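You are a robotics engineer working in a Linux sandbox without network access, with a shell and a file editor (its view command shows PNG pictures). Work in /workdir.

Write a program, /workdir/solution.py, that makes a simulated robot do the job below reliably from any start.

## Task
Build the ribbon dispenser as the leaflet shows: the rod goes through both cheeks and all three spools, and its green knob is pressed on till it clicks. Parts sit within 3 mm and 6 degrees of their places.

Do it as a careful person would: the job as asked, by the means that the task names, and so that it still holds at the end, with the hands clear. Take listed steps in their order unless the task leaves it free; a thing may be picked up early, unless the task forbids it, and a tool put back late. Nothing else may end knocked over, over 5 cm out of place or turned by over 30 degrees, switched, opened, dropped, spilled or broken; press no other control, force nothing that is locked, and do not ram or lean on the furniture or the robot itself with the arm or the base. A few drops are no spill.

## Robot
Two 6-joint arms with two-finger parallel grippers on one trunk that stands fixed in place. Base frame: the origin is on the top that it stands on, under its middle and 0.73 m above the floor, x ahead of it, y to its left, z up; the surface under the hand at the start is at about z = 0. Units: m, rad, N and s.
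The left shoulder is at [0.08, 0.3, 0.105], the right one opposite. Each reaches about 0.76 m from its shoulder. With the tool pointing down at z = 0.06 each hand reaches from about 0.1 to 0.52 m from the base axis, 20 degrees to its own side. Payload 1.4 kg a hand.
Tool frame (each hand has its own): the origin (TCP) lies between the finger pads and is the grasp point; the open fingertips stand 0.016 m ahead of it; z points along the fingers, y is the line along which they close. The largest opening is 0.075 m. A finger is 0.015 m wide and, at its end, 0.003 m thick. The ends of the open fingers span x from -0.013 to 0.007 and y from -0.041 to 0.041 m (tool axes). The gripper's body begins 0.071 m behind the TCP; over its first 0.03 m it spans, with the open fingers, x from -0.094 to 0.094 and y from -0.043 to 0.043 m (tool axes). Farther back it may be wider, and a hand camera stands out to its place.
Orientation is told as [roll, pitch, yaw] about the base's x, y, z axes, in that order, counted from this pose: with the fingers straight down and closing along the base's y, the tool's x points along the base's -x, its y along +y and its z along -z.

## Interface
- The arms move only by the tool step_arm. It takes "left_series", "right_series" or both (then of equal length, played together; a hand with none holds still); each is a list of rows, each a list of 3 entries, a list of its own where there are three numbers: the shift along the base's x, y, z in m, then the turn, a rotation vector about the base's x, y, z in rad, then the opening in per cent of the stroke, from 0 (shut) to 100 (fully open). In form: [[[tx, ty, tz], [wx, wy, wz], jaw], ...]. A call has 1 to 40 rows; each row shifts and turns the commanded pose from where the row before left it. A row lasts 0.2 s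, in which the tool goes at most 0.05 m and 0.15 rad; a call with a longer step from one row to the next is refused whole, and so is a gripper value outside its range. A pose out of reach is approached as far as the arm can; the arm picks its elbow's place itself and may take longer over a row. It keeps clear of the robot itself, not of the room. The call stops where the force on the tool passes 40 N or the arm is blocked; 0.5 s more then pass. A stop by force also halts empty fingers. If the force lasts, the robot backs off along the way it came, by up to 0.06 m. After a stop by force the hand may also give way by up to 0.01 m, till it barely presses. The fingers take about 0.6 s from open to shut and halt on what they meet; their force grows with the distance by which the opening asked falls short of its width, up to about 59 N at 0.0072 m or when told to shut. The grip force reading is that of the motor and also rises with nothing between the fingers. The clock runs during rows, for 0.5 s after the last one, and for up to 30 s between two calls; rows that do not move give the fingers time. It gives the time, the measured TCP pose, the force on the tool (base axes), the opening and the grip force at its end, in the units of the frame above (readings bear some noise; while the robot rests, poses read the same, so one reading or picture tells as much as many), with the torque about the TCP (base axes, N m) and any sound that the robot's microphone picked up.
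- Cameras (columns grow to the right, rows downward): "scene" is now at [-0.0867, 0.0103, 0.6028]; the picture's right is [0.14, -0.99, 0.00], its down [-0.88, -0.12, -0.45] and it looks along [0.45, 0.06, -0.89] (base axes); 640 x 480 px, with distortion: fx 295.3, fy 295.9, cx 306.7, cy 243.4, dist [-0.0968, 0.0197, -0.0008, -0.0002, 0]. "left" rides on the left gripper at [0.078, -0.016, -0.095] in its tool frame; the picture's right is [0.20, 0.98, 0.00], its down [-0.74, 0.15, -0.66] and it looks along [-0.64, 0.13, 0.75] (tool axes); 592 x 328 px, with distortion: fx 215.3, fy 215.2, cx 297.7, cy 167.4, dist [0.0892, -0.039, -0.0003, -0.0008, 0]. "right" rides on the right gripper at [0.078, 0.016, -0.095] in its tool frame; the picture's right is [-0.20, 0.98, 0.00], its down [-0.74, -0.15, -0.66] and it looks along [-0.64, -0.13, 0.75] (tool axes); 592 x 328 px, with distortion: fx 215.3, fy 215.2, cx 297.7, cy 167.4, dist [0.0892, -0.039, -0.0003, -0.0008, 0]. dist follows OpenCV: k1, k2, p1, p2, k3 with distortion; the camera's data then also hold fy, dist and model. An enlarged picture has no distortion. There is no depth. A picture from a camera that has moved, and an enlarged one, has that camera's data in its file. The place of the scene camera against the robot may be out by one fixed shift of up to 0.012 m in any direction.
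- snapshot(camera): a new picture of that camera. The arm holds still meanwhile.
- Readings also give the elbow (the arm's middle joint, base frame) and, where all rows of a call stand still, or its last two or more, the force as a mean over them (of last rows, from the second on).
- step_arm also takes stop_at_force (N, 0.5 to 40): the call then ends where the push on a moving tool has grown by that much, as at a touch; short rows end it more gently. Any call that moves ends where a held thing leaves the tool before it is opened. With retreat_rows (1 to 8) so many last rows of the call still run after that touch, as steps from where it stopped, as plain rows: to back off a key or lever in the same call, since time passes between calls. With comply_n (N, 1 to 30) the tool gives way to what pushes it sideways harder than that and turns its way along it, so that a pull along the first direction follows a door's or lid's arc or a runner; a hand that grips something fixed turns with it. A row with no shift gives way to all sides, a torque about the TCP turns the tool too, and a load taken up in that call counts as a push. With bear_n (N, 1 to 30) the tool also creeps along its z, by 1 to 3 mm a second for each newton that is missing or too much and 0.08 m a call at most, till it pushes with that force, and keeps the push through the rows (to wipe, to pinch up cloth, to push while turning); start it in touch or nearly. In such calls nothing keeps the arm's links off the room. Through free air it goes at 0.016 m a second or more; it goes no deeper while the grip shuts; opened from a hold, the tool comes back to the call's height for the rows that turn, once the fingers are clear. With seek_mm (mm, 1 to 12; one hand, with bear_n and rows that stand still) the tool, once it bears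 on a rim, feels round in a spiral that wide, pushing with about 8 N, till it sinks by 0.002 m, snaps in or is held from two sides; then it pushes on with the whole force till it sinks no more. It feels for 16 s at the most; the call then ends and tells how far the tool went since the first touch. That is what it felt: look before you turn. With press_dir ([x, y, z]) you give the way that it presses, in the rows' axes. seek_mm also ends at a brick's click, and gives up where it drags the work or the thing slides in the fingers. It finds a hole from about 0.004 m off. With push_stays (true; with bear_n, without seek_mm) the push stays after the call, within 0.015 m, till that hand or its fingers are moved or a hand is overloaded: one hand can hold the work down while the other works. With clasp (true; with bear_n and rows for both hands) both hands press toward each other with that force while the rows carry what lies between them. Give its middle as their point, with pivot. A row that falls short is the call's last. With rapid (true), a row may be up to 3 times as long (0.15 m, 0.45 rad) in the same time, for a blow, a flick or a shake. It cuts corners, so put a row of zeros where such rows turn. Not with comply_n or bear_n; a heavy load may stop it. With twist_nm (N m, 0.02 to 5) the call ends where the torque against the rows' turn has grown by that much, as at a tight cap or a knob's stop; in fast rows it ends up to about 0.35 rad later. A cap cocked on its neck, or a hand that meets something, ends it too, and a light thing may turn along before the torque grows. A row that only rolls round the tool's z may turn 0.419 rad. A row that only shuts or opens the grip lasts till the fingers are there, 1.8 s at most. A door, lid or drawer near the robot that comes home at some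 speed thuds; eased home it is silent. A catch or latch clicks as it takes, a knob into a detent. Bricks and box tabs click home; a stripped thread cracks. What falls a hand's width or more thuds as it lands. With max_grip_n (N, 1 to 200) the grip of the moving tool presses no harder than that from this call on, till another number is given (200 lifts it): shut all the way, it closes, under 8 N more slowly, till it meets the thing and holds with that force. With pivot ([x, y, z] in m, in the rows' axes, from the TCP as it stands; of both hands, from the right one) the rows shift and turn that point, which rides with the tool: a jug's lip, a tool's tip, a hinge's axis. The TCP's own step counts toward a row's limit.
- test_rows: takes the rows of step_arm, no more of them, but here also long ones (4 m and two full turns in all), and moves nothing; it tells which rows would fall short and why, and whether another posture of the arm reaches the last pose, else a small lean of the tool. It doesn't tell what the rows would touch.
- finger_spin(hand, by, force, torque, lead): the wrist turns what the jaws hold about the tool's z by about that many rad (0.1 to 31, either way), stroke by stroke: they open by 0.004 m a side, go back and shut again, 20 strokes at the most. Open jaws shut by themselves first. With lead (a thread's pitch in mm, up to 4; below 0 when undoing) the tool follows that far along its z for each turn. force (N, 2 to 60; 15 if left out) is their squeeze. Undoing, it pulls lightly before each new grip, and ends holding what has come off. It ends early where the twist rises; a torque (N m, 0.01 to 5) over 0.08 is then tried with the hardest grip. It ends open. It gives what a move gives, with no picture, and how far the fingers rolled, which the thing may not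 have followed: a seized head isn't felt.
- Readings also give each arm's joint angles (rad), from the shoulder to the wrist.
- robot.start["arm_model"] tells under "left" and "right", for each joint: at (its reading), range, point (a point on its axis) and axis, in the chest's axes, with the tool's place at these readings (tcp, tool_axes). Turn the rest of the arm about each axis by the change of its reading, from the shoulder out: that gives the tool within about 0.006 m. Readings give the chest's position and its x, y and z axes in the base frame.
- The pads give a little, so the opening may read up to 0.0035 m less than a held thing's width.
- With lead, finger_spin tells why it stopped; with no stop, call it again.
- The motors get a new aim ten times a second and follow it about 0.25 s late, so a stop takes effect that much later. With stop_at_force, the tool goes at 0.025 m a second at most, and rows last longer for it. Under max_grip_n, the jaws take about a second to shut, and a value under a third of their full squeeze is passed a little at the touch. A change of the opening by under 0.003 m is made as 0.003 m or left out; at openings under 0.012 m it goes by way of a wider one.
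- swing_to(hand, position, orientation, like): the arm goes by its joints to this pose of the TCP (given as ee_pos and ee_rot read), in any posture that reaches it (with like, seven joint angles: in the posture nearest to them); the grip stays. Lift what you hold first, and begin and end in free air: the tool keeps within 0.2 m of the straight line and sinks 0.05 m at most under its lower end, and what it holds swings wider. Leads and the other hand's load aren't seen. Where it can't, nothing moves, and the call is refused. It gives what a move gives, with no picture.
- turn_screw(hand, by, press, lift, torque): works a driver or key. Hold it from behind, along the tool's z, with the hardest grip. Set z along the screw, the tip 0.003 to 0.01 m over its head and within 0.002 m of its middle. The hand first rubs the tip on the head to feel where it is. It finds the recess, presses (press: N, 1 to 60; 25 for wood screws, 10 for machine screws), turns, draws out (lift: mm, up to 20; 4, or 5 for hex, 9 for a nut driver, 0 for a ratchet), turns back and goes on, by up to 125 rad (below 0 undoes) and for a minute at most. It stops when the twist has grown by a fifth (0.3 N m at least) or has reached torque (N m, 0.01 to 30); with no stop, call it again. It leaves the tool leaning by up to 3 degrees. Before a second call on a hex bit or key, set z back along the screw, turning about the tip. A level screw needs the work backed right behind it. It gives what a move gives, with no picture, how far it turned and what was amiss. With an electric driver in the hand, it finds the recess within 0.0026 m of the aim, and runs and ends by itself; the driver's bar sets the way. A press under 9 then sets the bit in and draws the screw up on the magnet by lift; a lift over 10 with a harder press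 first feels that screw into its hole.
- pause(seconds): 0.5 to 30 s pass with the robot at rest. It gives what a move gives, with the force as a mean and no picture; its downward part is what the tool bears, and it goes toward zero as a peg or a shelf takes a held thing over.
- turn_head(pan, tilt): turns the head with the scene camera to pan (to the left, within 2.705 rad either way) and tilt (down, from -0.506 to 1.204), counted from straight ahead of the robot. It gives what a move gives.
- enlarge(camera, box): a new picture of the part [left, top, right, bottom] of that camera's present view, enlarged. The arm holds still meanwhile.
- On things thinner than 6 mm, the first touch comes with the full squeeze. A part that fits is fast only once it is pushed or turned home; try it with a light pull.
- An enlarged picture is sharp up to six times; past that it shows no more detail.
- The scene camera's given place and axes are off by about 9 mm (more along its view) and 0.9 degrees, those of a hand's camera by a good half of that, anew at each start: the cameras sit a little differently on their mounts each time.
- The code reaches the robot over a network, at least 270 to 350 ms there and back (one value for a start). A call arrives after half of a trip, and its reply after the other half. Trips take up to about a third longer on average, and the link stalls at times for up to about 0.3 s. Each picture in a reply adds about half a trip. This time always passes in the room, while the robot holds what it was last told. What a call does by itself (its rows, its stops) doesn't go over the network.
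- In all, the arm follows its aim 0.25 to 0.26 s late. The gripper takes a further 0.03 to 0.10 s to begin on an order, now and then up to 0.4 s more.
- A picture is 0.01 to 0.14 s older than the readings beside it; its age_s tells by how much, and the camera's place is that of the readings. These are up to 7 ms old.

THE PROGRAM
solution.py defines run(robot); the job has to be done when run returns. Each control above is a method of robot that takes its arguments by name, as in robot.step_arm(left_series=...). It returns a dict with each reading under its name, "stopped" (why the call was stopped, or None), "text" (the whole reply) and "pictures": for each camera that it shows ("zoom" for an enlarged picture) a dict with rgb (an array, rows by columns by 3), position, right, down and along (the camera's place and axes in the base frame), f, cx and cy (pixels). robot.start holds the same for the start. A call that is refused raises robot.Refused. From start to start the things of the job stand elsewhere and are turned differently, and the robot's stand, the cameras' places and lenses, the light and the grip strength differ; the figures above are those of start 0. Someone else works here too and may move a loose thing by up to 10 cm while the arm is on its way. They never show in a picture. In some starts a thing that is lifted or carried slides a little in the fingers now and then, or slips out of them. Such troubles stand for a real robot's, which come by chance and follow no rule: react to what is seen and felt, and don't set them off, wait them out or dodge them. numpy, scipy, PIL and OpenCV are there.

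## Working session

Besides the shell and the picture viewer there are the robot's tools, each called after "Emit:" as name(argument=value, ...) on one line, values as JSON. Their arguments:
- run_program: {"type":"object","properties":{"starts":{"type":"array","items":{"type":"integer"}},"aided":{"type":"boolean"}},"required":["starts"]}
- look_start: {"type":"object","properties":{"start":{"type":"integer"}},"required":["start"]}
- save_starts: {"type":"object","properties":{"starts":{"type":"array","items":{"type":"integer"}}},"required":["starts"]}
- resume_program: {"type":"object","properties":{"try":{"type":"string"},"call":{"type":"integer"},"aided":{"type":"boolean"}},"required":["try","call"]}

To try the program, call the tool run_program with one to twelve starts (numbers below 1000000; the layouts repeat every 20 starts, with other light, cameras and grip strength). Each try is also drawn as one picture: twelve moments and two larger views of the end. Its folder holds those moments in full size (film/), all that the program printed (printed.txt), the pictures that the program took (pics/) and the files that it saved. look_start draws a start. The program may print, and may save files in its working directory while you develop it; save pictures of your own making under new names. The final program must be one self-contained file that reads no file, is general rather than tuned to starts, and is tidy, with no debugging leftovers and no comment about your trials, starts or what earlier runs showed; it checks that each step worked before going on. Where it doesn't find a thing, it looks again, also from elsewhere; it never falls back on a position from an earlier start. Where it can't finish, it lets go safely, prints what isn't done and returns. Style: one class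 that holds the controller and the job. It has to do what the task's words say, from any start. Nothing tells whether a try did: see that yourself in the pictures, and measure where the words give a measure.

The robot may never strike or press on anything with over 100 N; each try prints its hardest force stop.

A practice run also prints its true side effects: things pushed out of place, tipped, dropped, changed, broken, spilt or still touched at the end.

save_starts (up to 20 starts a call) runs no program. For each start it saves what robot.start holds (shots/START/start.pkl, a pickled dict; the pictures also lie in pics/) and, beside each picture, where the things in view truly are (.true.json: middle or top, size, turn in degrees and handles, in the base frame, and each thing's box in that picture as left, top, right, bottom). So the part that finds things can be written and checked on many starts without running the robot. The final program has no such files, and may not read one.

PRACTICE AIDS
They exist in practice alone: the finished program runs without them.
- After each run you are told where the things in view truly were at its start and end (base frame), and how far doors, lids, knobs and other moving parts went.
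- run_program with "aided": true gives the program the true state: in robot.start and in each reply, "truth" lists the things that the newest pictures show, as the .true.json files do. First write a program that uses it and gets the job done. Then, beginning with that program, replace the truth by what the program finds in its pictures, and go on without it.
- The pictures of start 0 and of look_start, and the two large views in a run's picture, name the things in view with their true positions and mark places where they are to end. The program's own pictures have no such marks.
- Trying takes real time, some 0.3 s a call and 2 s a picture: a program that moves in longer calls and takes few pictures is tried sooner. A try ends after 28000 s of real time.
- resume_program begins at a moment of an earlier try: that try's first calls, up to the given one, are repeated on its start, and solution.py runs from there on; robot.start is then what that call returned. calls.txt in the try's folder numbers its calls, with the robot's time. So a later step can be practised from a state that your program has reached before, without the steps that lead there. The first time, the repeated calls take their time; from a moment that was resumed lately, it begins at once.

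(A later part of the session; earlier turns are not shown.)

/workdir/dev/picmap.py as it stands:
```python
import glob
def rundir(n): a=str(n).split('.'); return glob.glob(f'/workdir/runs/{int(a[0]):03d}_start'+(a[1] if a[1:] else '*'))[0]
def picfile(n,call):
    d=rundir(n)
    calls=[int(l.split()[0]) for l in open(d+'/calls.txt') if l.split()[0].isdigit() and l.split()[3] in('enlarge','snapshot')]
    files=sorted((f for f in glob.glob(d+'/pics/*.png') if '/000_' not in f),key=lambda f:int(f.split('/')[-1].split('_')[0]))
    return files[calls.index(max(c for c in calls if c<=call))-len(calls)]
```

```bash
cd /workdir && cat src/c_vision.py
```

```text
# ---------------------------------------------------------------- pictures

COLOURS = ["other", "wood", "white", "grey", "black", "red", "yellow", "blue", "green", "table"]


def ramp(value, none, full):
    return np.clip((value - none) / (full - none), 0, 1)


def log_colour(rgb):
    """Log brightness, redness and blueness."""
    level = np.log(rgb.astype(np.float32) + 8)
    return np.stack([level[..., 1], level[..., 0] - level[..., 1], level[..., 2] - level[..., 1]], -1)


def table_colour(rgb, before=None):
    """The colour of the table, which is the greenest large area; all other colours are judged against it."""
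    tone = log_colour(cv2.resize(rgb, None, fx=0.25, fy=0.25, interpolation=cv2.INTER_AREA)).reshape(-1, 3)
    lit = tone[tone[:, 0] > 4.0]
    if before is None:
        before = np.median(lit[np.argsort(lit[:, 1:].max(1))[:len(lit) // 5]], 0)
    table = lit[np.abs(lit[:, 1:] - before[1:]).max(1) < 0.09]
    return np.median(table, 0) if len(table) > 0.06 * len(tone) else before


def likeness(tone, rgb):
    """How well each pixel fits each of COLOURS, from 0 to 1. The glossy green knob looks dark under a hand."""
    light, red, blue = tone[..., 0], tone[..., 1], tone[..., 2]
    glare = np.maximum(ramp(rgb[..., 0], 246, 252), ramp(rgb[..., 1], 235, 248) * ramp(red, 0.05, 0.12))
    grey = ramp(red, -0.08, 0.02) * ramp(red, 0.45, 0.33) * ramp(blue, -0.15, -0.03) * ramp(blue, 0.5, 0.35)
    black = grey * ramp(light, -0.35, -0.65)
    wood = ramp(red, 0.06, 0.2) * ramp(red, 1.1, 0.85) * np.maximum(ramp(blue, 0.12, 0.0), ramp(light, 0.1, 0.3))
    green = ramp(red + 0.6 * np.clip(blue, -0.4, 0), -0.1, -0.25) * ramp(blue, 0.25, 0.1)
    return np.stack([
        1 - 0.8 * np.maximum(black, 0.7 * wood),
        np.maximum(wood, glare),
        ramp(red, 0.0, 0.08) * ramp(red, 0.6, 0.4) * ramp(blue, -0.2, -0.08) * ramp(light, -1.1, -0.7),
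        grey * ramp(light, 0.1, -0.1) * ramp(light, -1.2, -0.9),
        black,
        ramp(red, 0.55, 0.8) * ramp(blue, -0.3, -0.1),
        ramp(red, 0.0, 0.12) * ramp(red, 0.8, 0.6) * ramp(blue, -0.2, -0.45),
        ramp(blue, 0.22, 0.42) * ramp(red, 0.35, 0.2),
        np.maximum(green, 0.4 * ramp(light, -0.35, -0.65) * ramp(red, 0.45, 0.33)),
        ramp(np.abs(red), 0.16, 0.08) * ramp(np.abs(blue), 0.22, 0.12) * ramp(light, -1.2, -0.8)], -1)


def camera_pose(picture):
    axes = np.array([picture["right"], picture["down"], picture["along"]]).T
    return frame(picture["position"], Rotation.from_matrix(axes).as_matrix())


def lens_matrix(picture):
    return np.array([[picture["f"], 0, picture["cx"]], [0, picture.get("fy", picture["f"]), picture["cy"]], [0, 0, 1]])


def make_view(picture, camera):
    """A picture without lens distortion, ready for measuring; camera is the body that took it."""
    rgb, lens = np.ascontiguousarray(picture["rgb"]), lens_matrix(picture)
    if picture.get("dist") is not None:
        rgb = cv2.undistort(rgb, lens, np.array(picture["dist"], float))
    return SimpleNamespace(rgb=rgb, smooth=cv2.GaussianBlur(rgb.astype(np.float32), (0, 0), 0.6), layers={},
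                           table=table_colour(rgb, camera.table), camera=camera, size=np.array(rgb.shape[1::-1]),
                           focal=np.diag(lens)[:2].copy(), centre=lens[:2, 2])


def layer(view, blur):
    """Tone (3 channels) and colour likeness of the smoothed picture."""
    if blur not in view.layers:
        smooth = cv2.GaussianBlur(view.rgb.astype(np.float32), (0, 0), blur)
        tone = (log_colour(smooth) - view.table).astype(np.float32)
        view.layers[blur] = tone, likeness(tone, smooth).astype(np.float32)
    return view.layers[blur]


def project(view, points):
    local = apply(inverse(where(view.camera)), points)
    return local[..., :2] / np.maximum(local[..., 2:], 1e-3) * view.focal + view.centre


def rays(view, pixels):
    flat = (np.asarray(pixels, float) - view.centre) / view.focal
    return unit(np.concatenate([flat, np.ones(flat.shape[:-1] + (1,))], -1)) @ where(view.camera)[:3, :3].T


def zoom_box(camera, points, margin):
    """The part of a camera's picture that holds these points with a margin round them."""
    size = np.array(camera.picture["rgb"].shape[1::-1])
    local = apply(inverse(where(camera)), points)
    local = np.vstack([local + margin * np.array([a, a, 0]) for a in (1, -1)])
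    flat = np.clip(local[:, :2] / np.maximum(local[:, 2:], 0.02), -1.4, 1.4)
    pixels = cv2.projectPoints(np.c_[flat, np.ones(len(flat))], np.zeros(3), np.zeros(3), lens_matrix(camera.picture),
                               np.array(camera.picture["dist"], float))[0].reshape(-1, 2).clip(0, size)
    half = size * np.clip((np.ptp(pixels, axis=0) / size).max(), 1 / 6, 1) / 2
    middle = np.clip((pixels.min(0) + pixels.max(0)) / 2, half, size - half)
    return np.rint(np.r_[middle - half, middle + half]).astype(int).tolist()


# ---------------------------------------------------------------- fitting shapes to pictures
# A body (part, hand or camera) rides on a parent or stands in the world. Its slack says how far it may be from
# where it is expected, along and about its own axes.

def slack(shift, turn):
    return np.r_[np.broadcast_to(shift, 3) * MM, np.broadcast_to(turn, 3) * DEG] + 1e-7


def attach(thing, parent, pose, play):
    thing.parent, thing.slack = parent, play
    thing.local = thing.expected = pose if parent is None else inverse(where(parent)) @ pose
    return thing


def body(name, shape, parent, pose, play):
    return attach(SimpleNamespace(name=name, shape=shape, seen=0.0, count=0), parent, pose, play)


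def where(thing):
    return np.eye(4) if thing is None else where(thing.parent) @ thing.local


def lineage(thing):
    return [] if thing is None else [thing] + lineage(thing.parent)


def rides_on(thing, carrier):
    return any(link is carrier for link in lineage(thing))


def remember(things):
    return [(thing, dict(vars(thing))) for thing in things]


def restore(memory):
    for thing, state in memory:
        vars(thing).update(state)


def corners(thing):
    return apply(where(thing), np.vstack([part.corners for part in thing.shape.solids]))


def cast(eye, directions, scene, inset=0.0):
    """Distance to the first solid along each ray, that solid's colour, and how far its face there looks up."""
    distance, upward = np.full(len(directions), np.inf), np.ones(len(directions))
    colour = np.zeros(len(directions), int)
    for thing in scene:
        pose, solids = where(thing), thing.shape.solids
        origin, local = apply(inverse(pose), eye), directions @ pose[:3, :3]
        middles = np.array([part.middle for part in solids]) - origin
        passes = (middles @ local.T) ** 2 > ((middles ** 2).sum(1) - [part.radius ** 2 for part in solids])[:, None]
        for k in np.flatnonzero(passes.any(1)):
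            near, planes = np.flatnonzero(passes[k]), solids[k].planes
            rate = local[near] @ planes[:, :3].T + 1e-12
            reach = -(planes[:, :3] @ origin + planes[:, 3] + inset) / rate
            face = np.where(rate < 0, reach, -np.inf).argmax(1)
            enter = reach[np.arange(len(near)), face]
            hit = (enter < np.where(rate >= 0, reach, np.inf).min(1)) & (enter > 0) & (enter < distance[near])
            distance[near[hit]] = enter[hit]
            colour[near[hit]] = COLOURS.index(solids[k].colour)
            upward[near[hit]] = planes[face[hit], :3] @ pose[2, :3]
    return distance, colour, upward


def visible_edges(view, things, scene, margin, most=600, least=1.0):
    """The edge points of things that show in a view, with the colours and shades due on their two sides."""
    camera, found = where(view.camera), []
    eye = camera[:3, 3]
    for owner, thing in enumerate(things):
        pose, edges = where(thing), thing.shape.edges
        sight = edges[:, :3] - apply(inverse(pose), eye)
        edges = edges[(sight * edges[:, 6:9]).sum(1) * (sight * edges[:, 9:]).sum(1) <= 0]
        points = apply(pose, edges[:, :3])
        pixels = project(view, points)
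        along = project(view, apply(pose, edges[:, :3] + MM * edges[:, 3:6])) - pixels
        depth = (points - eye) @ camera[:3, 2]
        keep = ((pixels > 3) & (pixels < view.size - 4)).all(1) & (depth > 0.02)
        keep = np.flatnonzero(keep & (np.linalg.norm(along, axis=1) * depth > 0.25 * MM * view.focal[0]))
        keep = keep[np.linspace(0, len(keep) - 1, min(most, len(keep))).astype(int)]
        found.append((points[keep], pixels[keep], unit(along[keep])[:, ::-1] * [1, -1], np.full(len(keep), owner)))
    found = [np.concatenate(column) for column in zip(*found)]
    clear = cast(eye, unit(found[0] - eye), scene, 0.12 * MM)[0] > np.linalg.norm(found[0] - eye, axis=1)
    points, pixels, normal, owner = (column[clear] for column in found)
    across = normal * margin * (least + (1 - least) * (0.618 * np.arange(len(points)) % 1))[:, None]
    beside = rays(view, np.vstack([pixels - across, pixels + across]))
    _, sides, upward = (values.reshape(2, -1) for values in cast(eye, beside, scene))
    shows = (sides != COLOURS.index("black")).any(0)
    return SimpleNamespace(points=points[shows], pixels=pixels[shows], normal=normal[shows], owner=owner[shows],
                           across=across[shows], sides=sides.T[shows], shading=(upward[1] - upward[0])[shows])


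def weighted(edges):
    """Lets edges of a rare direction count for more."""
    edges.weight = ((edges.normal @ edges.normal.T) ** 16).sum(1) ** -0.6
    return edges


def contrast(step):
    return np.sqrt(step[..., 0] ** 2 + 6 * step[..., 1] ** 2 + 3 * step[..., 2] ** 2)


def edge_score(view, pixels, edges, blur):
    """How well the colours and shades on both sides of the edges agree with the picture, for rows of places."""
    tone, like = layer(view, blur)
    lights, colours, inside = [], 0.0, True
    for sign, own, other in ((-1, *edges.sides.T), (1, *edges.sides.T[::-1])):
        spot = np.rint(pixels + sign * edges.across).astype(np.int32)
        inside = inside & ((spot >= 0) & (spot < view.size)).all(-1)
        index = (spot[..., 1] * view.size[0] + spot[..., 0]) * inside
        lights.append(np.take(tone, 3 * index))
        colours = colours + (np.take(like, index * len(COLOURS) + own) - np.take(like, index * len(COLOURS) + other))
    step = np.clip((lights[1] - lights[0]) / 0.3, -1, 1)
    shades = 0.5 * step * np.clip(edges.shading / 0.3, -1, 1) + 0.3 * np.abs(step)
    score = np.where(edges.sides[:, 0] == edges.sides[:, 1], shades, colours) * inside
    return score @ edges.weight / (edges.weight.sum() + 4)


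def search(views, things, scene, mover, spread, gaps=(12, 7, 4), seed=0):
    """Moves one body, with all that rides on it, to where the things' edges fit the views best."""
    random, start, pose = np.random.default_rng(seed), mover.local, where(mover)
    riding, size = rides_on(views[0].camera, mover), 40 + 35 * int((spread > 1e-4).sum())
    twists = random.normal(size=(size, 6)) * spread * np.linspace(0, 1.5, size)[:, None] ** 0.5
    for gap in gaps:
        before, after = (pose, where(mover)) if riding else (where(mover), pose)
        outlines = [weighted(visible_edges(view, things, scene, gap, 130 + 500 // len(things), 0.25)) for view in views]
        score, trial = np.full(size, -np.inf), twists
        for _ in range(8):
            shifts, turns = trial[:, None, :3], rot(trial[:, 3:])
            new = -0.002 * np.square(trial / spread).sum(1)
            for view, edges in zip(views, outlines):
                points = apply(inverse(before), edges.points)
                moved = (points - shifts) @ turns if riding else points @ turns.transpose(0, 2, 1) + shifts
                new += edge_score(view, project(view, apply(after, moved)), edges, 1 + gap / 16)
            twists, score = np.where((new > score)[:, None], trial, twists), np.maximum(new, score)
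            leaders = twists[np.argsort(-score)[random.integers(size // 6, size=size)]]
            trial = twists + random.uniform(0.2, 0.9, (size, 1)) * (leaders - twists) + \
                random.uniform(0.05, 0.7, (size, 1)) * (random.permutation(twists) - random.permutation(twists))
        best = twists[score.argmax()]
        mover.local = start @ frame(best[:3], rot(best[3:]))


def sample(image, spots):
    spots = spots.astype(np.float32)
    return cv2.remap(image, spots[..., 0], spots[..., 1], cv2.INTER_LINEAR, borderMode=cv2.BORDER_REPLICATE)


def find_edges(view, edges, reach):
    """Looks across each edge point for the real edge: its offset in pixels and how clear it is."""
    if not len(edges.points):
        return np.zeros((2, 0))
    steps = np.arange(-reach - 3, reach + 3.1, 0.5)
    line = edges.pixels[:, None] + steps[:, None] * edges.normal[:, None]
    along = edges.normal[:, None, ::-1] * [1, -1]
    rgb = sum(sample(view.smooth, line + shift * along) for shift in (-3, -1.5, 0, 1.5, 3)) / 5
    tone = log_colour(rgb) - view.table
    like, rows = likeness(tone, rgb), np.arange(len(rgb))
    fit = like[rows, :-12, edges.sides[:, 0]] * like[rows, 12:, edges.sides[:, 1]]
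    level = (rgb[:, 2:-10] + rgb[:, 10:-2]) / 2 + 8
    slope = (rgb[:, 8:-4] - rgb[:, 4:-8]) / level
    slope = np.stack([slope[..., 1], slope[..., 0] - slope[..., 1], slope[..., 2] - slope[..., 1]], -1)
    same = (edges.sides[:, 0] == edges.sides[:, 1])[:, None]
    strength = contrast(slope)
    clear = fit * ramp(strength, np.where(same, 0.025, 0.06), np.where(same, 0.14, 0.35))
    middle = strength[:, 1:-1]
    peak = (middle >= strength[:, :-2]) & (middle > strength[:, 2:])
    offsets = steps[7:-7]
    merit = peak * clear[:, 1:-1] * middle ** 0.5 * np.exp(-0.5 * (offsets / (0.6 * reach)) ** 2)
    k = merit.argmax(1)
    low, top, high = strength[rows, k], strength[rows, k + 1], strength[rows, k + 2]
    fraction = np.clip((high - low) / np.maximum(2 * (2 * top - low - high), 1e-6), -0.5, 0.5)
    return offsets[k] + 0.5 * fraction, (peak * clear[:, 1:-1])[rows, k]


def edges_met(offsets, clearness):
    return ramp(clearness, 0.05, 0.4) * (np.abs(offsets) < 1.3)


def refine(views, things, scene, reaches=(6, 4, 2.5), free=None):
    """Fits the free bodies (else the things, cameras and their carriers) to the views; notes how much was seen."""
    free = free or [link for end in things + [view.camera for view in views] for link in lineage(end)]
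    bodies = {b.name: b for b in free}
    slot = {name: slice(6 * i, 6 * i + 6) for i, name in enumerate(bodies)}
    spread = np.concatenate([b.slack for b in bodies.values()])
    for reach in reaches:
        measures = []
        for index, view in enumerate(views):
            eye, axes = where(view.camera)[:3, 3], where(view.camera)[:3, :3]
            edges = visible_edges(view, things, scene, 3)
            local = (edges.points - eye) @ axes
            pull = edges.normal * view.focal / local[:, 2:]
            pull = np.c_[pull, -(pull * local[:, :2]).sum(1) / local[:, 2]] @ axes.T
            row = np.zeros((len(local), len(spread)))
            for name, b in bodies.items():
                sign = np.array([float(rides_on(thing, b)) - rides_on(view.camera, b) for thing in things])
                own = sign[edges.owner, None] * pull @ where(b)[:3, :3]
                row[:, slot[name]] = np.c_[own, np.cross(apply(inverse(where(b)), edges.points), own)]
            measures.append((row * spread, *find_edges(view, edges, reach), edges.owner, np.full(len(row), index)))
        rows, offsets, weights, owners, sources = (np.concatenate(column) for column in zip(*measures))
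        drift = np.concatenate([twist_to(frame(), inverse(b.expected) @ b.local) for b in bodies.values()]) / spread
        step = np.zeros(len(spread))
        for scale in np.linspace(reach / 2, max(0.7, reach / 5), 6):
            weight = 0.3 * weights / (1 + ((offsets - rows @ step) / scale) ** 2) ** 2
            firmness = rows.T @ (rows * weight[:, None]) + np.eye(len(spread))
            step = np.linalg.solve(firmness, rows.T @ (weight * offsets) - drift)
        for name, b in bodies.items():
            twist = (step * spread)[slot[name]]
            b.local = b.local @ frame(twist[:3], rot(twist[3:]))
    found = edges_met(offsets - rows @ step, weights)
    for owner, thing in enumerate(things):
        parts = [found[(owners == owner) & (sources == index)] for index in range(len(views))]
        thing.count = found[owners == owner].sum()
        thing.seen = thing.count / max((owners == owner).sum(), 10)
        thing.seen_by = {view.camera.name: (part.sum(), len(part)) for view, part in zip(views, parts)}


def share_seen(*things):
    """How much the last fit found of what should have shown of these things; what is all but hidden passes."""
    found, due = np.sum([counts for thing in things for counts in thing.seen_by.values()], 0)
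    return (found + 8) / max(due, 1)


def lock_on(views, things, scene, mover, spreads, shifts=()):
    """Fits one body to the views from where it is, after searches and after shifts, till a fit is sure."""
    free = [mover] + [thing for thing in things if thing.parent is not None and thing is not mover]
    start, fits = remember([mover, *things]), []
    tries = [(spread, np.zeros(3)) for spread in (None, *spreads)] + [(None, shift) for shift in shifts]
    for seed, (spread, shift) in enumerate(tries):
        restore(start)
        mover.local = mover.local @ frame(shift @ where(mover)[:3, :3])
        if spread is not None:
            search(views, things, scene, mover, spread, seed=seed)
        refine(views, things, scene, free=free)
        stray = np.abs(twist_to(frame(), inverse(mover.expected) @ mover.local) / mover.slack)[mover.slack > MM].max(initial=0)
        merit = sum(thing.count for thing in things) / (1 + 0.3 * ramp(stray, 1.5, 3.5))
        fits.append((merit, max(thing.seen for thing in things), remember([mover, *things])))
        fits.sort(key=lambda fit: -fit[0])
        if seed and fits[0][1] > 0.7 and (seed > 1 or fits[1][0] > 0.95 * fits[0][0]):
            break
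    note("   lock", mover.name, [int(fit[0]) for fit in fits])
    restore(fits[0][2])
```

```bash
cd /workdir && cat src/a_geometry.py src/b_shapes.py; cat dev/lb_make.py dev/t53.py dev/r_drop.py dev/r_a.py
```

```text
from types import SimpleNamespace

import cv2
import numpy as np
from scipy.spatial import ConvexHull
from scipy.spatial.transform import Rotation

MM = 1e-3
DEG = np.pi / 180
X, Y, Z = np.eye(3)
DOWN = np.diag([-1.0, 1.0, -1.0])


# ---------------------------------------------------------------- poses

def rot(vector):
    return Rotation.from_rotvec(vector).as_matrix()


def rotvec(matrix):
    return Rotation.from_matrix(matrix).as_rotvec()


def frame(position=(0, 0, 0), axes=None):
    pose = np.eye(4)
    pose[:3, 3] = position
    if axes is not None:
        pose[:3, :3] = axes
    return pose


def inverse(pose):
    return frame(-pose[:3, :3].T @ pose[:3, 3], pose[:3, :3].T)


def apply(pose, points):
    return np.asarray(points, float) @ pose[:3, :3].T + pose[:3, 3]


def nudge(pose, twist):
    """Shifts a pose and turns it about its own origin, both in the world's axes."""
    return frame(pose[:3, 3] + twist[:3], rot(twist[3:]) @ pose[:3, :3])


def twist_to(pose, goal):
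    return np.r_[goal[:3, 3] - pose[:3, 3], rotvec(goal[:3, :3] @ pose[:3, :3].T)]


def unit(vector):
    return vector / np.maximum(np.linalg.norm(vector, axis=-1, keepdims=True), 1e-12)


def wrap(angle, period=2 * np.pi):
    return (angle + period / 2) % period - period / 2


def heading(vector):
    return np.arctan2(vector[1], vector[0])


def grid(*ranges):
    return np.stack(np.meshgrid(*ranges, indexing="ij"), -1).reshape(-1, len(ranges))


def turn_between(a, b):
    """The smallest turn that takes direction a to direction b."""
    axis = np.cross(a, b)
    return rot(unit(axis) * np.arctan2(np.linalg.norm(axis), a @ b))


# ---------------------------------------------------------------- shapes
# A shape is a few convex solids and points along the edges that a camera may see. Sizes are in mm.

def edge_points(a, b, spacing=2.0):
    count = max(1, int(round(np.linalg.norm(b - a) / spacing)))
    share = (np.arange(count) + 0.5) / count
    return np.c_[(a + share[:, None] * (b - a)) * MM, np.tile(unit(b - a), (count, 1))]


def solid(corners, colour, outlined=True):
    """A convex solid. Its gentle edges keep both face normals, since they show only in outline."""
    hull = ConvexHull(np.array(corners, float))
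    edges = [np.zeros((0, 12))]
    for face, others in enumerate(hull.neighbors if outlined else []):
        for k, other in enumerate(others):
            near, far = hull.equations[[face, other], :3]
            if other < face or near @ far > 0.99999:
                continue
            points = edge_points(*hull.points[np.delete(hull.simplices[face], k)])
            normals = np.r_[near, far] if near @ far > np.cos(20 * DEG) else np.zeros(6)
            edges.append(np.c_[points, np.tile(normals, (len(points), 1))])
    planes = np.unique(np.round(hull.equations, 4), axis=0) * [1, 1, 1, MM]
    corners = hull.points[hull.vertices] * MM
    middle = (corners.min(0) + corners.max(0)) / 2
    body = SimpleNamespace(planes=planes, colour=colour, corners=corners, middle=middle,
                           radius=np.linalg.norm(corners - middle, axis=1).max())
    return SimpleNamespace(solids=[body], edges=np.vstack(edges))


def drawn(points):
    """A closed line on a surface, such as the rim of a hole."""
    points = np.array(points, float)
    edges = np.vstack([edge_points(a, b) for a, b in zip(points, np.roll(points, -1, 0))])
    return SimpleNamespace(solids=[], edges=np.c_[edges, np.zeros((len(edges), 6))])


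def union(*shapes):
    return SimpleNamespace(solids=[s for shape in shapes for s in shape.solids],
                           edges=np.vstack([shape.edges for shape in shapes]))


def prism(outline, axis, low, high, colour, outlined=True):
    return solid([np.insert(np.array(p, float), axis, w) for p in outline for w in (low, high)], colour, outlined)


def rectangle(half_x, half_y, x=0.0, y=0.0):
    return [(x + a * half_x, y + b * half_y) for a, b in ((1, 1), (-1, 1), (-1, -1), (1, -1))]


def ring(x, radius, sides=40):
    return [(x, radius * np.cos(a), radius * np.sin(a)) for a in np.arange(sides) * 2 * np.pi / sides]


def lathe(profile, colour):
    return solid([p for x, radius in profile for p in ring(x, radius)], colour)


def mirrored(outline):
    return list(outline) + [(-a, b) for a, b in outline]


# Every part has its x axis along the rod, pointing from the knob's end to the black head's end.

PLATE = 18.0
HOLE = 30.0
TAB = 9.7
AXIS = (PLATE + HOLE) * MM
ROD_HEIGHT = AXIS - 0.4 * MM
SLOT = 66.0 * MM
ROD = 163.0 * MM     # from the middle of the head to the tip
SPOOLS = {"red": (30, -34), "yellow": (24, 6), "blue": (18, 40)}     # width and middle of the bay
CHEEKS = ("cheek 1", "cheek 2")
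BOARDS = {"base": (85, 40), "rod rest": (100, 45), "rack": (42, 40), "spool rest": (85, 35)}


def trough(half_length, bottom, outside, height):
    outline = [(8.35, 0), (outside, 0), (outside, height), (8.15 + height, height)]
    return [prism([(side * y, bottom + z) for y, z in outline], 0, -half_length, half_length, "wood") for side in (1, -1)]


def slots(x, z, half_width, half_length):
    return [drawn([(*p, z) for p in rectangle(half_width, half_length, side * x)]) for side in (1, -1)]


def base_shape():
    outline = [(a * (80 + 5 * np.cos(t)), b * (35 + 5 * np.sin(t)))
               for a in (1, -1) for b in (1, -1) for t in np.linspace(0, np.pi / 2, 7)]
    section = mirrored([(6.05, PLATE), (6.05, PLATE + 12.8), (3.05, PLATE + 16.85)])
    dividers = [prism([(x + dx, z) for dx, z in section], 1, -20, 20, "wood") for x in (-55.5, -12.5, 24.5, 55.5)]
    return union(prism(outline, 2, PLATE - 15.7, PLATE, "wood"), *trough(61.5, PLATE, 27.05, 14), *dividers,
                 *slots(66.05, PLATE, 4.25, 20.3))


def cheek_shape():
    arc = [(23.8 * np.cos(t), 23.8 * np.sin(t)) for t in np.linspace(11.8, 168.2, 25) * DEG]
    tab = mirrored([(20, -HOLE), (20, -HOLE - TAB)])
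    return union(prism(arc + mirrored([(30.5, -HOLE)]), 0, -4, 4, "wood"), prism(tab, 0, -4, 4, "wood"),
                 drawn(ring(4, 5.5, 24)), drawn(ring(-4, 5.5, 24)))


def spool_shape(colour):
    half = SPOOLS[colour][0] / 2
    parts = [lathe([(1.3 - half, 25), (half - 1.3, 25)], colour)]
    for side in (1, -1):
        for radius, proud, paint in ((27, 0, "white"), (22.8, 0.02, colour), (13, 0.04, "white")):
            parts.append(lathe([(side * (half - 1.3), radius), (side * (half + proud), radius)], paint))
        parts.append(drawn(ring(side * half, 8, 24)))
    return union(*parts)


def rod_shape():
    return union(lathe([(-163, 3.5), (-161.5, 5), (-11, 5)], "wood"),
                 lathe([(-11, 10), (-9, 12), (7, 12), (11, 8)], "black"))


def knob_shape():
    return union(lathe([(11, 10), (9, 12), (-7, 12), (-11, 8)], "green"), drawn(ring(11, 6.1, 24)))


def rod_rest_shape():
    blocks = [prism([(y + side * a, z) for a, z in section], 0, x - half, x + half, "wood", False)
              for x, y, half, section in ((-62, 26, 5, ((0, 4.5), (0, 16), (8, 24), (13, 24), (13, 4.5))),
                                          (34, 26, 5, ((0, 4.5), (0, 16), (8, 24), (13, 24), (13, 4.5))),
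                                          (-70, -24, 9, ((0, 4.5), (10, 15), (15, 15), (15, 4.5))))
              for side in (1, -1)]
    return union(prism(rectangle(100, 45), 2, 0, 4.5, "wood"), *blocks)


def hand_shape(gap, camera):
    """Fingers, palm, wrist and camera in the tool's frame; only the fingertips' outline is for fitting."""
    sections = ((16, -2.9, 7.7, 2.0), (10, -8.8, 8.7, 2.9), (-5, -20.8, 8.4, 5.2), (-28, -36.2, 9.5, 12.3),
                (-58, -60, 10, 24.4))
    cube = apply(camera, [(x * MM, y * MM, z * MM) for x, y in rectangle(13, 13) for z in (-26, -1)]) / MM
    stalk = [end + [0, y, z] for y, z in rectangle(6, 6) for end in (cube.mean(0), np.array([-44, 0, -120]))]
    parts = [prism(rectangle(47, max(gap / 2 / MM + 25, 43), -37), 2, -85, -58, "black", False),
             prism(rectangle(30, 30, -44), 2, -200, -85, "black", False),
             solid(cube, "black", False), solid(stalk, "black", False)]
    for side in (1, -1):
        for pair in zip(sections, sections[1:]):
            piece = solid([(x, side * (gap / 2 / MM + y), z)
                           for z, low, high, thick in pair for x in (low, high) for y in (0, thick)], "black")
            lengthwise = (np.abs(piece.edges[:, 5]) > 0.1) | (piece.edges[:, 2] > 15.9 * MM)
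            piece.edges = piece.edges[lengthwise & (piece.edges[:, 2] > -28 * MM)]
            parts.append(piece)
    return union(*parts)


def stand_shape(shoulders):
    """The plates under the two arms, of which only the inner ends are for fitting, and the pole of the head."""
    outline = mirrored([(36, 94), (30, 100), (36, -94), (30, -100)])
    plates = union(*[prism(point[:2] / MM + outline, 2, 0, 2, "grey") for point in shoulders])
    plates.edges = plates.edges[np.abs(plates.edges[:, 1]) < abs(shoulders[0][1]) - 0.07]
    foot = [(y, z) for _, y, z in ring(0, 53, 16)]
    pole = [(x, y, z) for back, z in ((0, 45), (-80, 450)) for x, y in rectangle(20, 20, back)]
    return union(plates, prism(foot, 2, 0, 12, "other", False), prism(rectangle(36, 36), 2, 0, 45, "other", False),
                 solid(pole, "other", False),
                 *[prism(rectangle(40, 40, *point[:2] / MM), 2, 2, 150, "other", False) for point in shoulders])


def all_shapes():
    shapes = {"base": base_shape(), "rod": rod_shape(), "knob": knob_shape(), "rod rest": rod_rest_shape(),
              "rack": union(prism(rectangle(42.5, 40), 2, 0, 15, "wood"), *slots(26, 15, 4.45, 21)),
              "spool rest": union(prism(rectangle(85, 35), 2, 0, 6, "wood"), *trough(85, 6, 25.2, 12))}
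    shapes.update({name: cheek_shape() for name in CHEEKS})
    shapes.update({name: spool_shape(name) for name in SPOOLS})
    return shapes
"""collect loose-part cases: lb_make.py 040 039"""
from t53 import *
import lib,t53
lib.note=t53.note=lambda *a:None
os.makedirs('/workdir/lb',exist_ok=True)
for r in sys.argv[1:]:
  for d in sorted(glob.glob(f'/workdir/runs/{r}_*')):
    n='%d.%s'%(int(r),d.split('start')[1]); done=set()
    for k,(c,name,end,cp) in enumerate(finds(n)):
        job=setup(n,c,name,end,cp); cam=job.cameras['scene']
        ts=DEV.truth.get("dispenser cheek" if name in CHEEKS else name,[])
        if name in CHEEKS:
            o=job.things[CHEEKS[1-CHEEKS.index(name)]]; ts=[t for t in ts if np.linalg.norm(apply(where(o),[0,0,-.008])-t['centre'])>.008]
        if not ts: print(n,k,name,'hidden'); continue
        key=(name,tuple(np.round(np.array(ts[0]['centre'])*200)))
        if key in done: continue
        done.add(key)
        last=job.lost[name]; spots=part_guesses(job.view('scene'),job.overview,name,last[:3,3],job.scene()); spots.insert(2,np.r_[last[:2,3],.02])
        for i,s in enumerate(spots):
            if c+4+i>end: print(n,k,name,'no picture',ts[0]['centre']); break
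            v=make_view(pic(n,c+4+i),cam); sc=v.focal[0]/apply(inverse(where(cam)),s)[2]
            if np.abs(project(v,np.array(ts[0]['centre']))-project(v,s)).max()/sc<(.1 if name=='rod' else .03):
                dump_state(job,f'/workdir/lb/{n}_{k}.pkl',(n,c+4+i,name,s,ts)); print(n,k,name,'spot',i); break
        else: print(n,k,name,'no spot',ts[0]['centre'])
"""replay every find_part (scene camera) of runs: t53.py 35.117 35.101 ..."""
from lib import *
import re
class Out(Exception): pass
def finds(n):
    L=open(rundir(n)+'/log.txt').read().split('\n')
    kinds={int(l.split()[0]):l.split()[3] for l in open(rundir(n)+'/calls.txt') if l.split()[0].isdigit()}
    looks=sorted(int(f[-7:-4]) for f in glob.glob(rundir(n)+'/state/look*'))
    cps=sorted(int(f[-7:-4]) for f in glob.glob(rundir(n)+'/state/[0-9]*'))
    for l in L:
        m=re.match(r'\[(\d+) \d+\]    seats (.*?) \[',l)
        if m and int(m.group(1))-3 in looks:
            c=int(m.group(1)); end=min(int(x[1:].split()[0]) for x in L if ' FOUND ' in x and int(x[1:].split()[0])>=c)
            yield c-3,m.group(2),end,max(x for x in cps if x<c)
def setup(n,c,name,end,cp):
    job=state(n,c); ov=state(n,cp,'').overview
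    ov.camera=job.cameras['scene']; ov.smooth=cv2.GaussianBlur(ov.rgb.astype(np.float32),(0,0),0.6); job.overview=ov
    DEV.truth={}
    for call,_,_,r in trace(n):
        if call==c+1: Spy._truth(None,r)
    try: job.look(*job.extra[0])
    except RuntimeError: pass
    job.lose(job.things[name]); return job
if __name__=='__main__':
  _note=note
  def note(*a):
    if not str(a[0]).startswith('   lock'): _note('   ',*a)
  for n in sys.argv[1:]:
    n,*only=n.split(':')
    for k,(c,name,end,cp) in enumerate(finds(n)):
        if only and str(k) not in only[0].split(','): continue
        print('==',n,k,c,name,flush=True); t0=time.time()
        job=setup(n,c,name,end,cp); part=job.things[name]; views=[]
        def view(*a,**k):
            if job.robot.call>end: raise Out
            views.append(DispenserBuilder.view(job,*a,**k)); return views[-1]
        job.view=view
        try: job.find_part(part,'scene')
        except Out: print('    out of pictures')
        print('    %.0fs'%(time.time()-t0))
        v=min(views[1:],key=lambda v:np.linalg.norm(project(v,where(part)[:3,3])-v.size/2))
        cv2.imwrite(f'/workdir/my/find_{n}_{k}.jpg',draw(v,[part],job.scene())[:,:,::-1])
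MOST_SETBACKS = 8


def run(robot):
    job = DispenserBuilder(dev_start(robot))
    k = int(robot.start["pictures"]["scene"]["f"] * 10) + int(robot.start["pictures"]["left"]["cx"] * 10)
    names = [["cheek 1", "cheek 2", "red", "cheek 1", "cheek 2", "yellow", "blue"][k % 7], ["rod", "knob"][k // 7 % 2]]
    note("DROPS", names)
    drop_once(job, names)
    dev_work(job)
MOST_SETBACKS = 6


def run(robot):
    dev_work(DispenserBuilder(dev_start(robot)))
```

```bash
cd /workdir && cat dev/lib.py dev/hooks.py dev/build.py dev/s.sh
```

```text
import pickle,sys,time,glob,json,os
sys.path.insert(0,'/workdir/dev')
exec(compile(''.join(open(f).read() for f in sorted(glob.glob('/workdir/src/*.py')))+open('/workdir/dev/hooks.py').read(),'all','exec'))
from mont import mont
from picmap import rundir,picfile
def pic(n,call):
    f=picfile(n,call)
    return dict(json.load(open(f[:-3]+'json')),rgb=cv2.imread(f)[:,:,::-1].copy(),call=call)
class Replay:
    def __init__(s,n,call): s.n,s.call=n,call
    def enlarge(s,camera,box=None):
        s.call+=1; p=pic(s.n,s.call-1); return dict(pictures={'zoom':p,camera:p})
    snapshot=enlarge
def state(n,call,kind='look'): return load_state(f'{rundir(n)}/state/{kind}{call:03d}.pkl',Replay(n,call+(kind=='')))
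def trace(n):
    f=open(rundir(n)+'/trace.pkl','rb'); out=[]
    while f.peek(1): out.append(pickle.load(f))
    return out


# ================================================================ development hooks
import pickle as _pickle, time as _time, os as _os
np.set_printoptions(precision=2, suppress=True, linewidth=220)
DEV = SimpleNamespace(log=None, calls=0, t=0.0, truth={}, job=None, quiet=False, drop=None)
TRUE_NAMES = {"dispenser base": "base", "dispenser rod": "rod", "end knob": "knob", "red ribbon spool": "red",
              "yellow ribbon spool": "yellow", "blue ribbon spool": "blue", "slotted rack": "rack"}


def note(*a):
    if DEV.log is None:
        print(*a)
    else:
        print(f"[{DEV.calls} {DEV.t:.0f}]", *a, file=DEV.log, flush=True)


def show(tw):
    return "(%.1f %.1f %.1f | %.1f %.1f %.1f)" % (*(tw[:3] / MM), *(tw[3:] / DEG))


def draw(view, things, scene, s=1):
    im = cv2.resize(view.rgb, None, fx=s, fy=s, interpolation=cv2.INTER_CUBIC)
    for t in things:
        e = visible_edges(view, [t], scene, 3, 1500)
        if not len(e.points):
            continue
        off, cl = find_edges(view, e, 2.5)
        for p, o, c in zip(e.pixels, off, cl):
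            q = ((p + .5) * s - .5) * 16
            cv2.circle(im, (int(q[0]), int(q[1])), 12, (0, 255, 255) if abs(o) < 1.3 and c > .2 else (255, 0, 255), -1, cv2.LINE_AA, 4)
    return im


class Spy:
    def __init__(s, robot):
        s._r, s.start, s.Refused = robot, robot.start, robot.Refused
        s._truth(robot.start)

    def _truth(s, r):
        if r.get("truth"):
            d = {}
            for t in r["truth"]:
                d.setdefault(TRUE_NAMES.get(t["name"], t["name"]), []).append(dict(t, call=DEV.calls))
            DEV.truth.update(d)

    def __getattr__(s, name):
        def call(**k):
            cut = name == "step_arm" and DEV.drop is not None and DEV.drop(k)
            r = getattr(s._r, name)(**k)
            if cut:
                r["stopped"] = "injected drop"
            DEV.calls += 1
            DEV.t = r.get("t", DEV.t)
            s._truth(r)
            with open("trace.pkl", "ab") as f:
                _pickle.dump((DEV.calls, name, k, {a: b for a, b in r.items() if a != "pictures"}), f)
            for p in r.get("pictures", {}).values():
                p["call"] = DEV.calls
            if name == "test_rows" and "every row" not in r["text"]:
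                note("  test", r["text"][:200])
            if name == "step_arm":
                opts = {a: b for a, b in k.items() if "series" not in a}
                hands = [h for h in HANDS if h + "_series" in k]
                extra = [l for l in r["text"].split("\n") if l.strip() and l.split(":")[0] not in r]
                extra += ["STOP " + l[45:] for l in r["text"].split("\n") if "out of reach" in l]
                extra += [f"{a}: {b}" for a, b in r.items() if not a.startswith(("left", "right", "chest", "head", "t", "pictures", "stopped"))]
                note("  step", len(k[hands[0] + "_series"]), opts or "", *["%s %s F%s g%.1f/%.0f" % (h[0], np.array(r[h + "_ee_pos"]) * 1e3, np.array(r[h + "_ft_force"]), r[h + "_finger_gap"] * 1e3, r[h + "_grasp_force"]) for h in hands],
                     "STOP " + r["stopped"] if r["stopped"] else "", *extra)
            return r
        return call


_make_view = make_view


def make_view(picture, camera):
    v = _make_view(picture, camera)
    v.call = picture.get("call", 0)
    return v


MIDDLE = {"rod": (-76, 0, 0), "base": (0, 0, 17.5), "rod rest": (0, 0, 12), "spool rest": (0, 0, 9), "rack": (0, 0, 7.5), "cheek 1": (0, 0, -7.9), "cheek 2": (0, 0, -7.9)}


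def trace_text(e):
    import traceback
    return '' if isinstance(e, RuntimeError) else traceback.format_exc()


def versus(thing, age=3):
    ts = DEV.truth.get("dispenser cheek" if thing.name in CHEEKS else thing.name)
    if not ts or DEV.calls - ts[0]["call"] > age:
        return ""
    p = apply(where(thing), np.array(MIDDLE.get(thing.name, (0, 0, 0))) * MM)
    t = min(ts, key=lambda t: np.linalg.norm(p - t["centre"]))
    extra = " y%.1f" % wrap(heading(where(thing)[:3, 0]) / DEG - t["yaw"], 360 if thing.name == "base" else 90) if thing.name in (*BOARDS, *CHEEKS) else ""
    return "(%.1f %.1f %.1f%s%s)" % (*((p - t["centre"]) / MM), extra, " t%d" % t["tilt"] if t["tilt"] % 90 else "")


def fit_report(views, things, scene):
    if DEV.log is not None:
        for v in views:
            cv2.imwrite(f"fit/{v.call:03d}.jpg", draw(v, things, scene)[:, :, ::-1], [cv2.IMWRITE_JPEG_QUALITY, 88])
    return " ".join(["  fit", ",".join(f"{v.camera.name[0]}{v.call}" for v in views), *["%s:%s%s" % (t.name.replace("cheek ", "c"), ",".join("%d" % (100 * a / b) if b > 9 else "-" for a, b in t.seen_by.values()), versus(t)) for t in things]])


def dump_state(job, path, extra=None):
    for v in job.stand.views * (job.overview is not None):
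        v.layers.clear(); v.smooth = v.rgb = None
    if job.overview is not None:
        job.overview.layers.clear()
    names = {id(v): k for k, v in job.shapes.items() if isinstance(k, str)}
    with open(path, "wb") as f:
        p = _pickle.Pickler(f); p.persistent_id = lambda o: names.get(id(o))
        p.dump(dict({k: v for k, v in job.__dict__.items() if k not in ("robot", "shapes") + ("overview",) * ("look" in path)}, extra=extra))


def load_state(path, robot=None):
    job = DispenserBuilder.__new__(DispenserBuilder)
    if not hasattr(DEV, "shapes"):
        DEV.shapes = all_shapes()
    job.shapes, job.robot = dict(DEV.shapes), robot
    u = _pickle.Unpickler(open(path, "rb")); u.persistent_load = job.shapes.get
    job.__dict__.update(u.load())
    return job


def checkpoint(job, tag):
    if DEV.log is not None:
        dump_state(job, f"state/{DEV.calls:03d}.pkl")
    note("CHECKPOINT", tag)


_look = DispenserBuilder.look


def _logged_look(self, *a, **k):
    if DEV.log is not None:
        dump_state(self, f"state/look{DEV.calls + 1:03d}.pkl", (a, k))
    return _look(self, *a, **k)


DispenserBuilder.look = _logged_look


def dev_start(robot):
    DEV.log = open("log.txt", "w")
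    _os.makedirs("fit", exist_ok=True); _os.makedirs("state", exist_ok=True)
    return Spy(robot)


def resumed(robot, run, call):
    import glob
    DEV.calls = call
    return load_state(glob.glob(f"/workdir/runs/{run}*")[0] + f"/state/{call:03d}.pkl", dev_start(robot))


def drop_once(job, names, seed=0):
    """Opens the fingers in the first long carry of each of these parts."""
    left, rng = list(names), np.random.default_rng(seed + int(job.robot.start["left_ee_pos"][0] * 1e4) + int(job.robot.start["pictures"]["scene"]["f"] * 10))

    def drop(k):
        for h in HANDS:
            rows, load = k.get(h + "_series"), job.hands[h].load
            if rows and load is not None and load.name in left:
                way = np.linalg.norm(np.cumsum([r[0][:2] for r in rows], 0), axis=1)
                if way[-1] > 0.05:
                    i = int(np.argmax(way > min(rng.choice([0.002, 0.015, 0.04, rng.uniform(0, way[-1])]), way[-1] - 0.005)))
                    left.remove(load.name)
                    note("DROP", load.name, i)
                    k[h + "_series"] = rows[:i] + [[r[0], r[1], 100.0] for r in rows[i:i + 2]] + [[[0, 0, 0], [0, 0, 0], j] for j in (100.0, 0.0)]
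                    return True
    DEV.drop = drop


def dev_work(job):
    try:
        job.work()
    except Exception as e:
        note("TROUBLE CRASH", repr(e), trace_text(e))
        print("CRASH", repr(e))
"""build.py [tail.py]: development build (with hooks); build.py final: the clean file."""
import glob,sys,re,dis,builtins,ast
src=''.join(open(f).read() for f in sorted(glob.glob('/workdir/src/*.py')))
if sys.argv[1:]==['final']:
    src=re.sub(r'(?m)^ *(note|checkpoint)\(.*\n','',src)
else:
    src+=open('/workdir/dev/hooks.py').read()+'\n\n'+open(sys.argv[1]).read()
code=compile(src,'s','exec'); g={}; exec(code,g)
def walk(c):
    for i in dis.get_instructions(c):
        if i.opname=='LOAD_GLOBAL': assert i.argval in g or hasattr(builtins,i.argval),('undefined',i.argval,c.co_name)
    for k in c.co_consts:
        if hasattr(k,'co_code'): walk(k)
walk(code)
import inspect
tree=ast.parse(src); cls=g['DispenserBuilder']
stored={n.attr for n in ast.walk(tree) if isinstance(n,ast.Attribute) and isinstance(n.ctx,ast.Store)}
for n in ast.walk(tree):
    if isinstance(n,ast.Attribute) and getattr(n.value,'id','')=='self': assert n.attr in stored or hasattr(cls,n.attr),('no attr',n.attr)
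    if isinstance(n,ast.Call) and not any(isinstance(a,ast.Starred) for a in n.args) and all(k.arg for k in n.keywords):
        f,extra=None,0
        if isinstance(n.func,ast.Name) and inspect.isfunction(g.get(n.func.id)): f=g[n.func.id]
        if isinstance(n.func,ast.Attribute) and getattr(n.func.value,'id','') in('self','job') and hasattr(cls,n.func.attr): f,extra=getattr(cls,n.func.attr),1
        if f:
            try: inspect.signature(f).bind(*[0]*(len(n.args)+extra),**{k.arg:0 for k in n.keywords})
            except TypeError as e: raise SystemExit(f'bad call line {n.lineno}: {ast.unparse(n)} {e}')
open('/workdir/solution.py','w').write(src); print(src.count('\n'),'lines')
#!/bin/bash
# s.sh RUN [pattern] [width]: summary of all starts of a run
for d in /workdir/runs/$1*; do echo "== $(basename $d)"; grep -E "${2:-TROUBLE|FINAL|FOUND|STOP|heard|station}" $d/log.txt | sed -E 's/ (red|yellow|blue):[^)]*\)//g; s/ +/ /g' | cut -c1-${3:-220}; grep -A30 Traceback $d/printed.txt | tail -4; done
```

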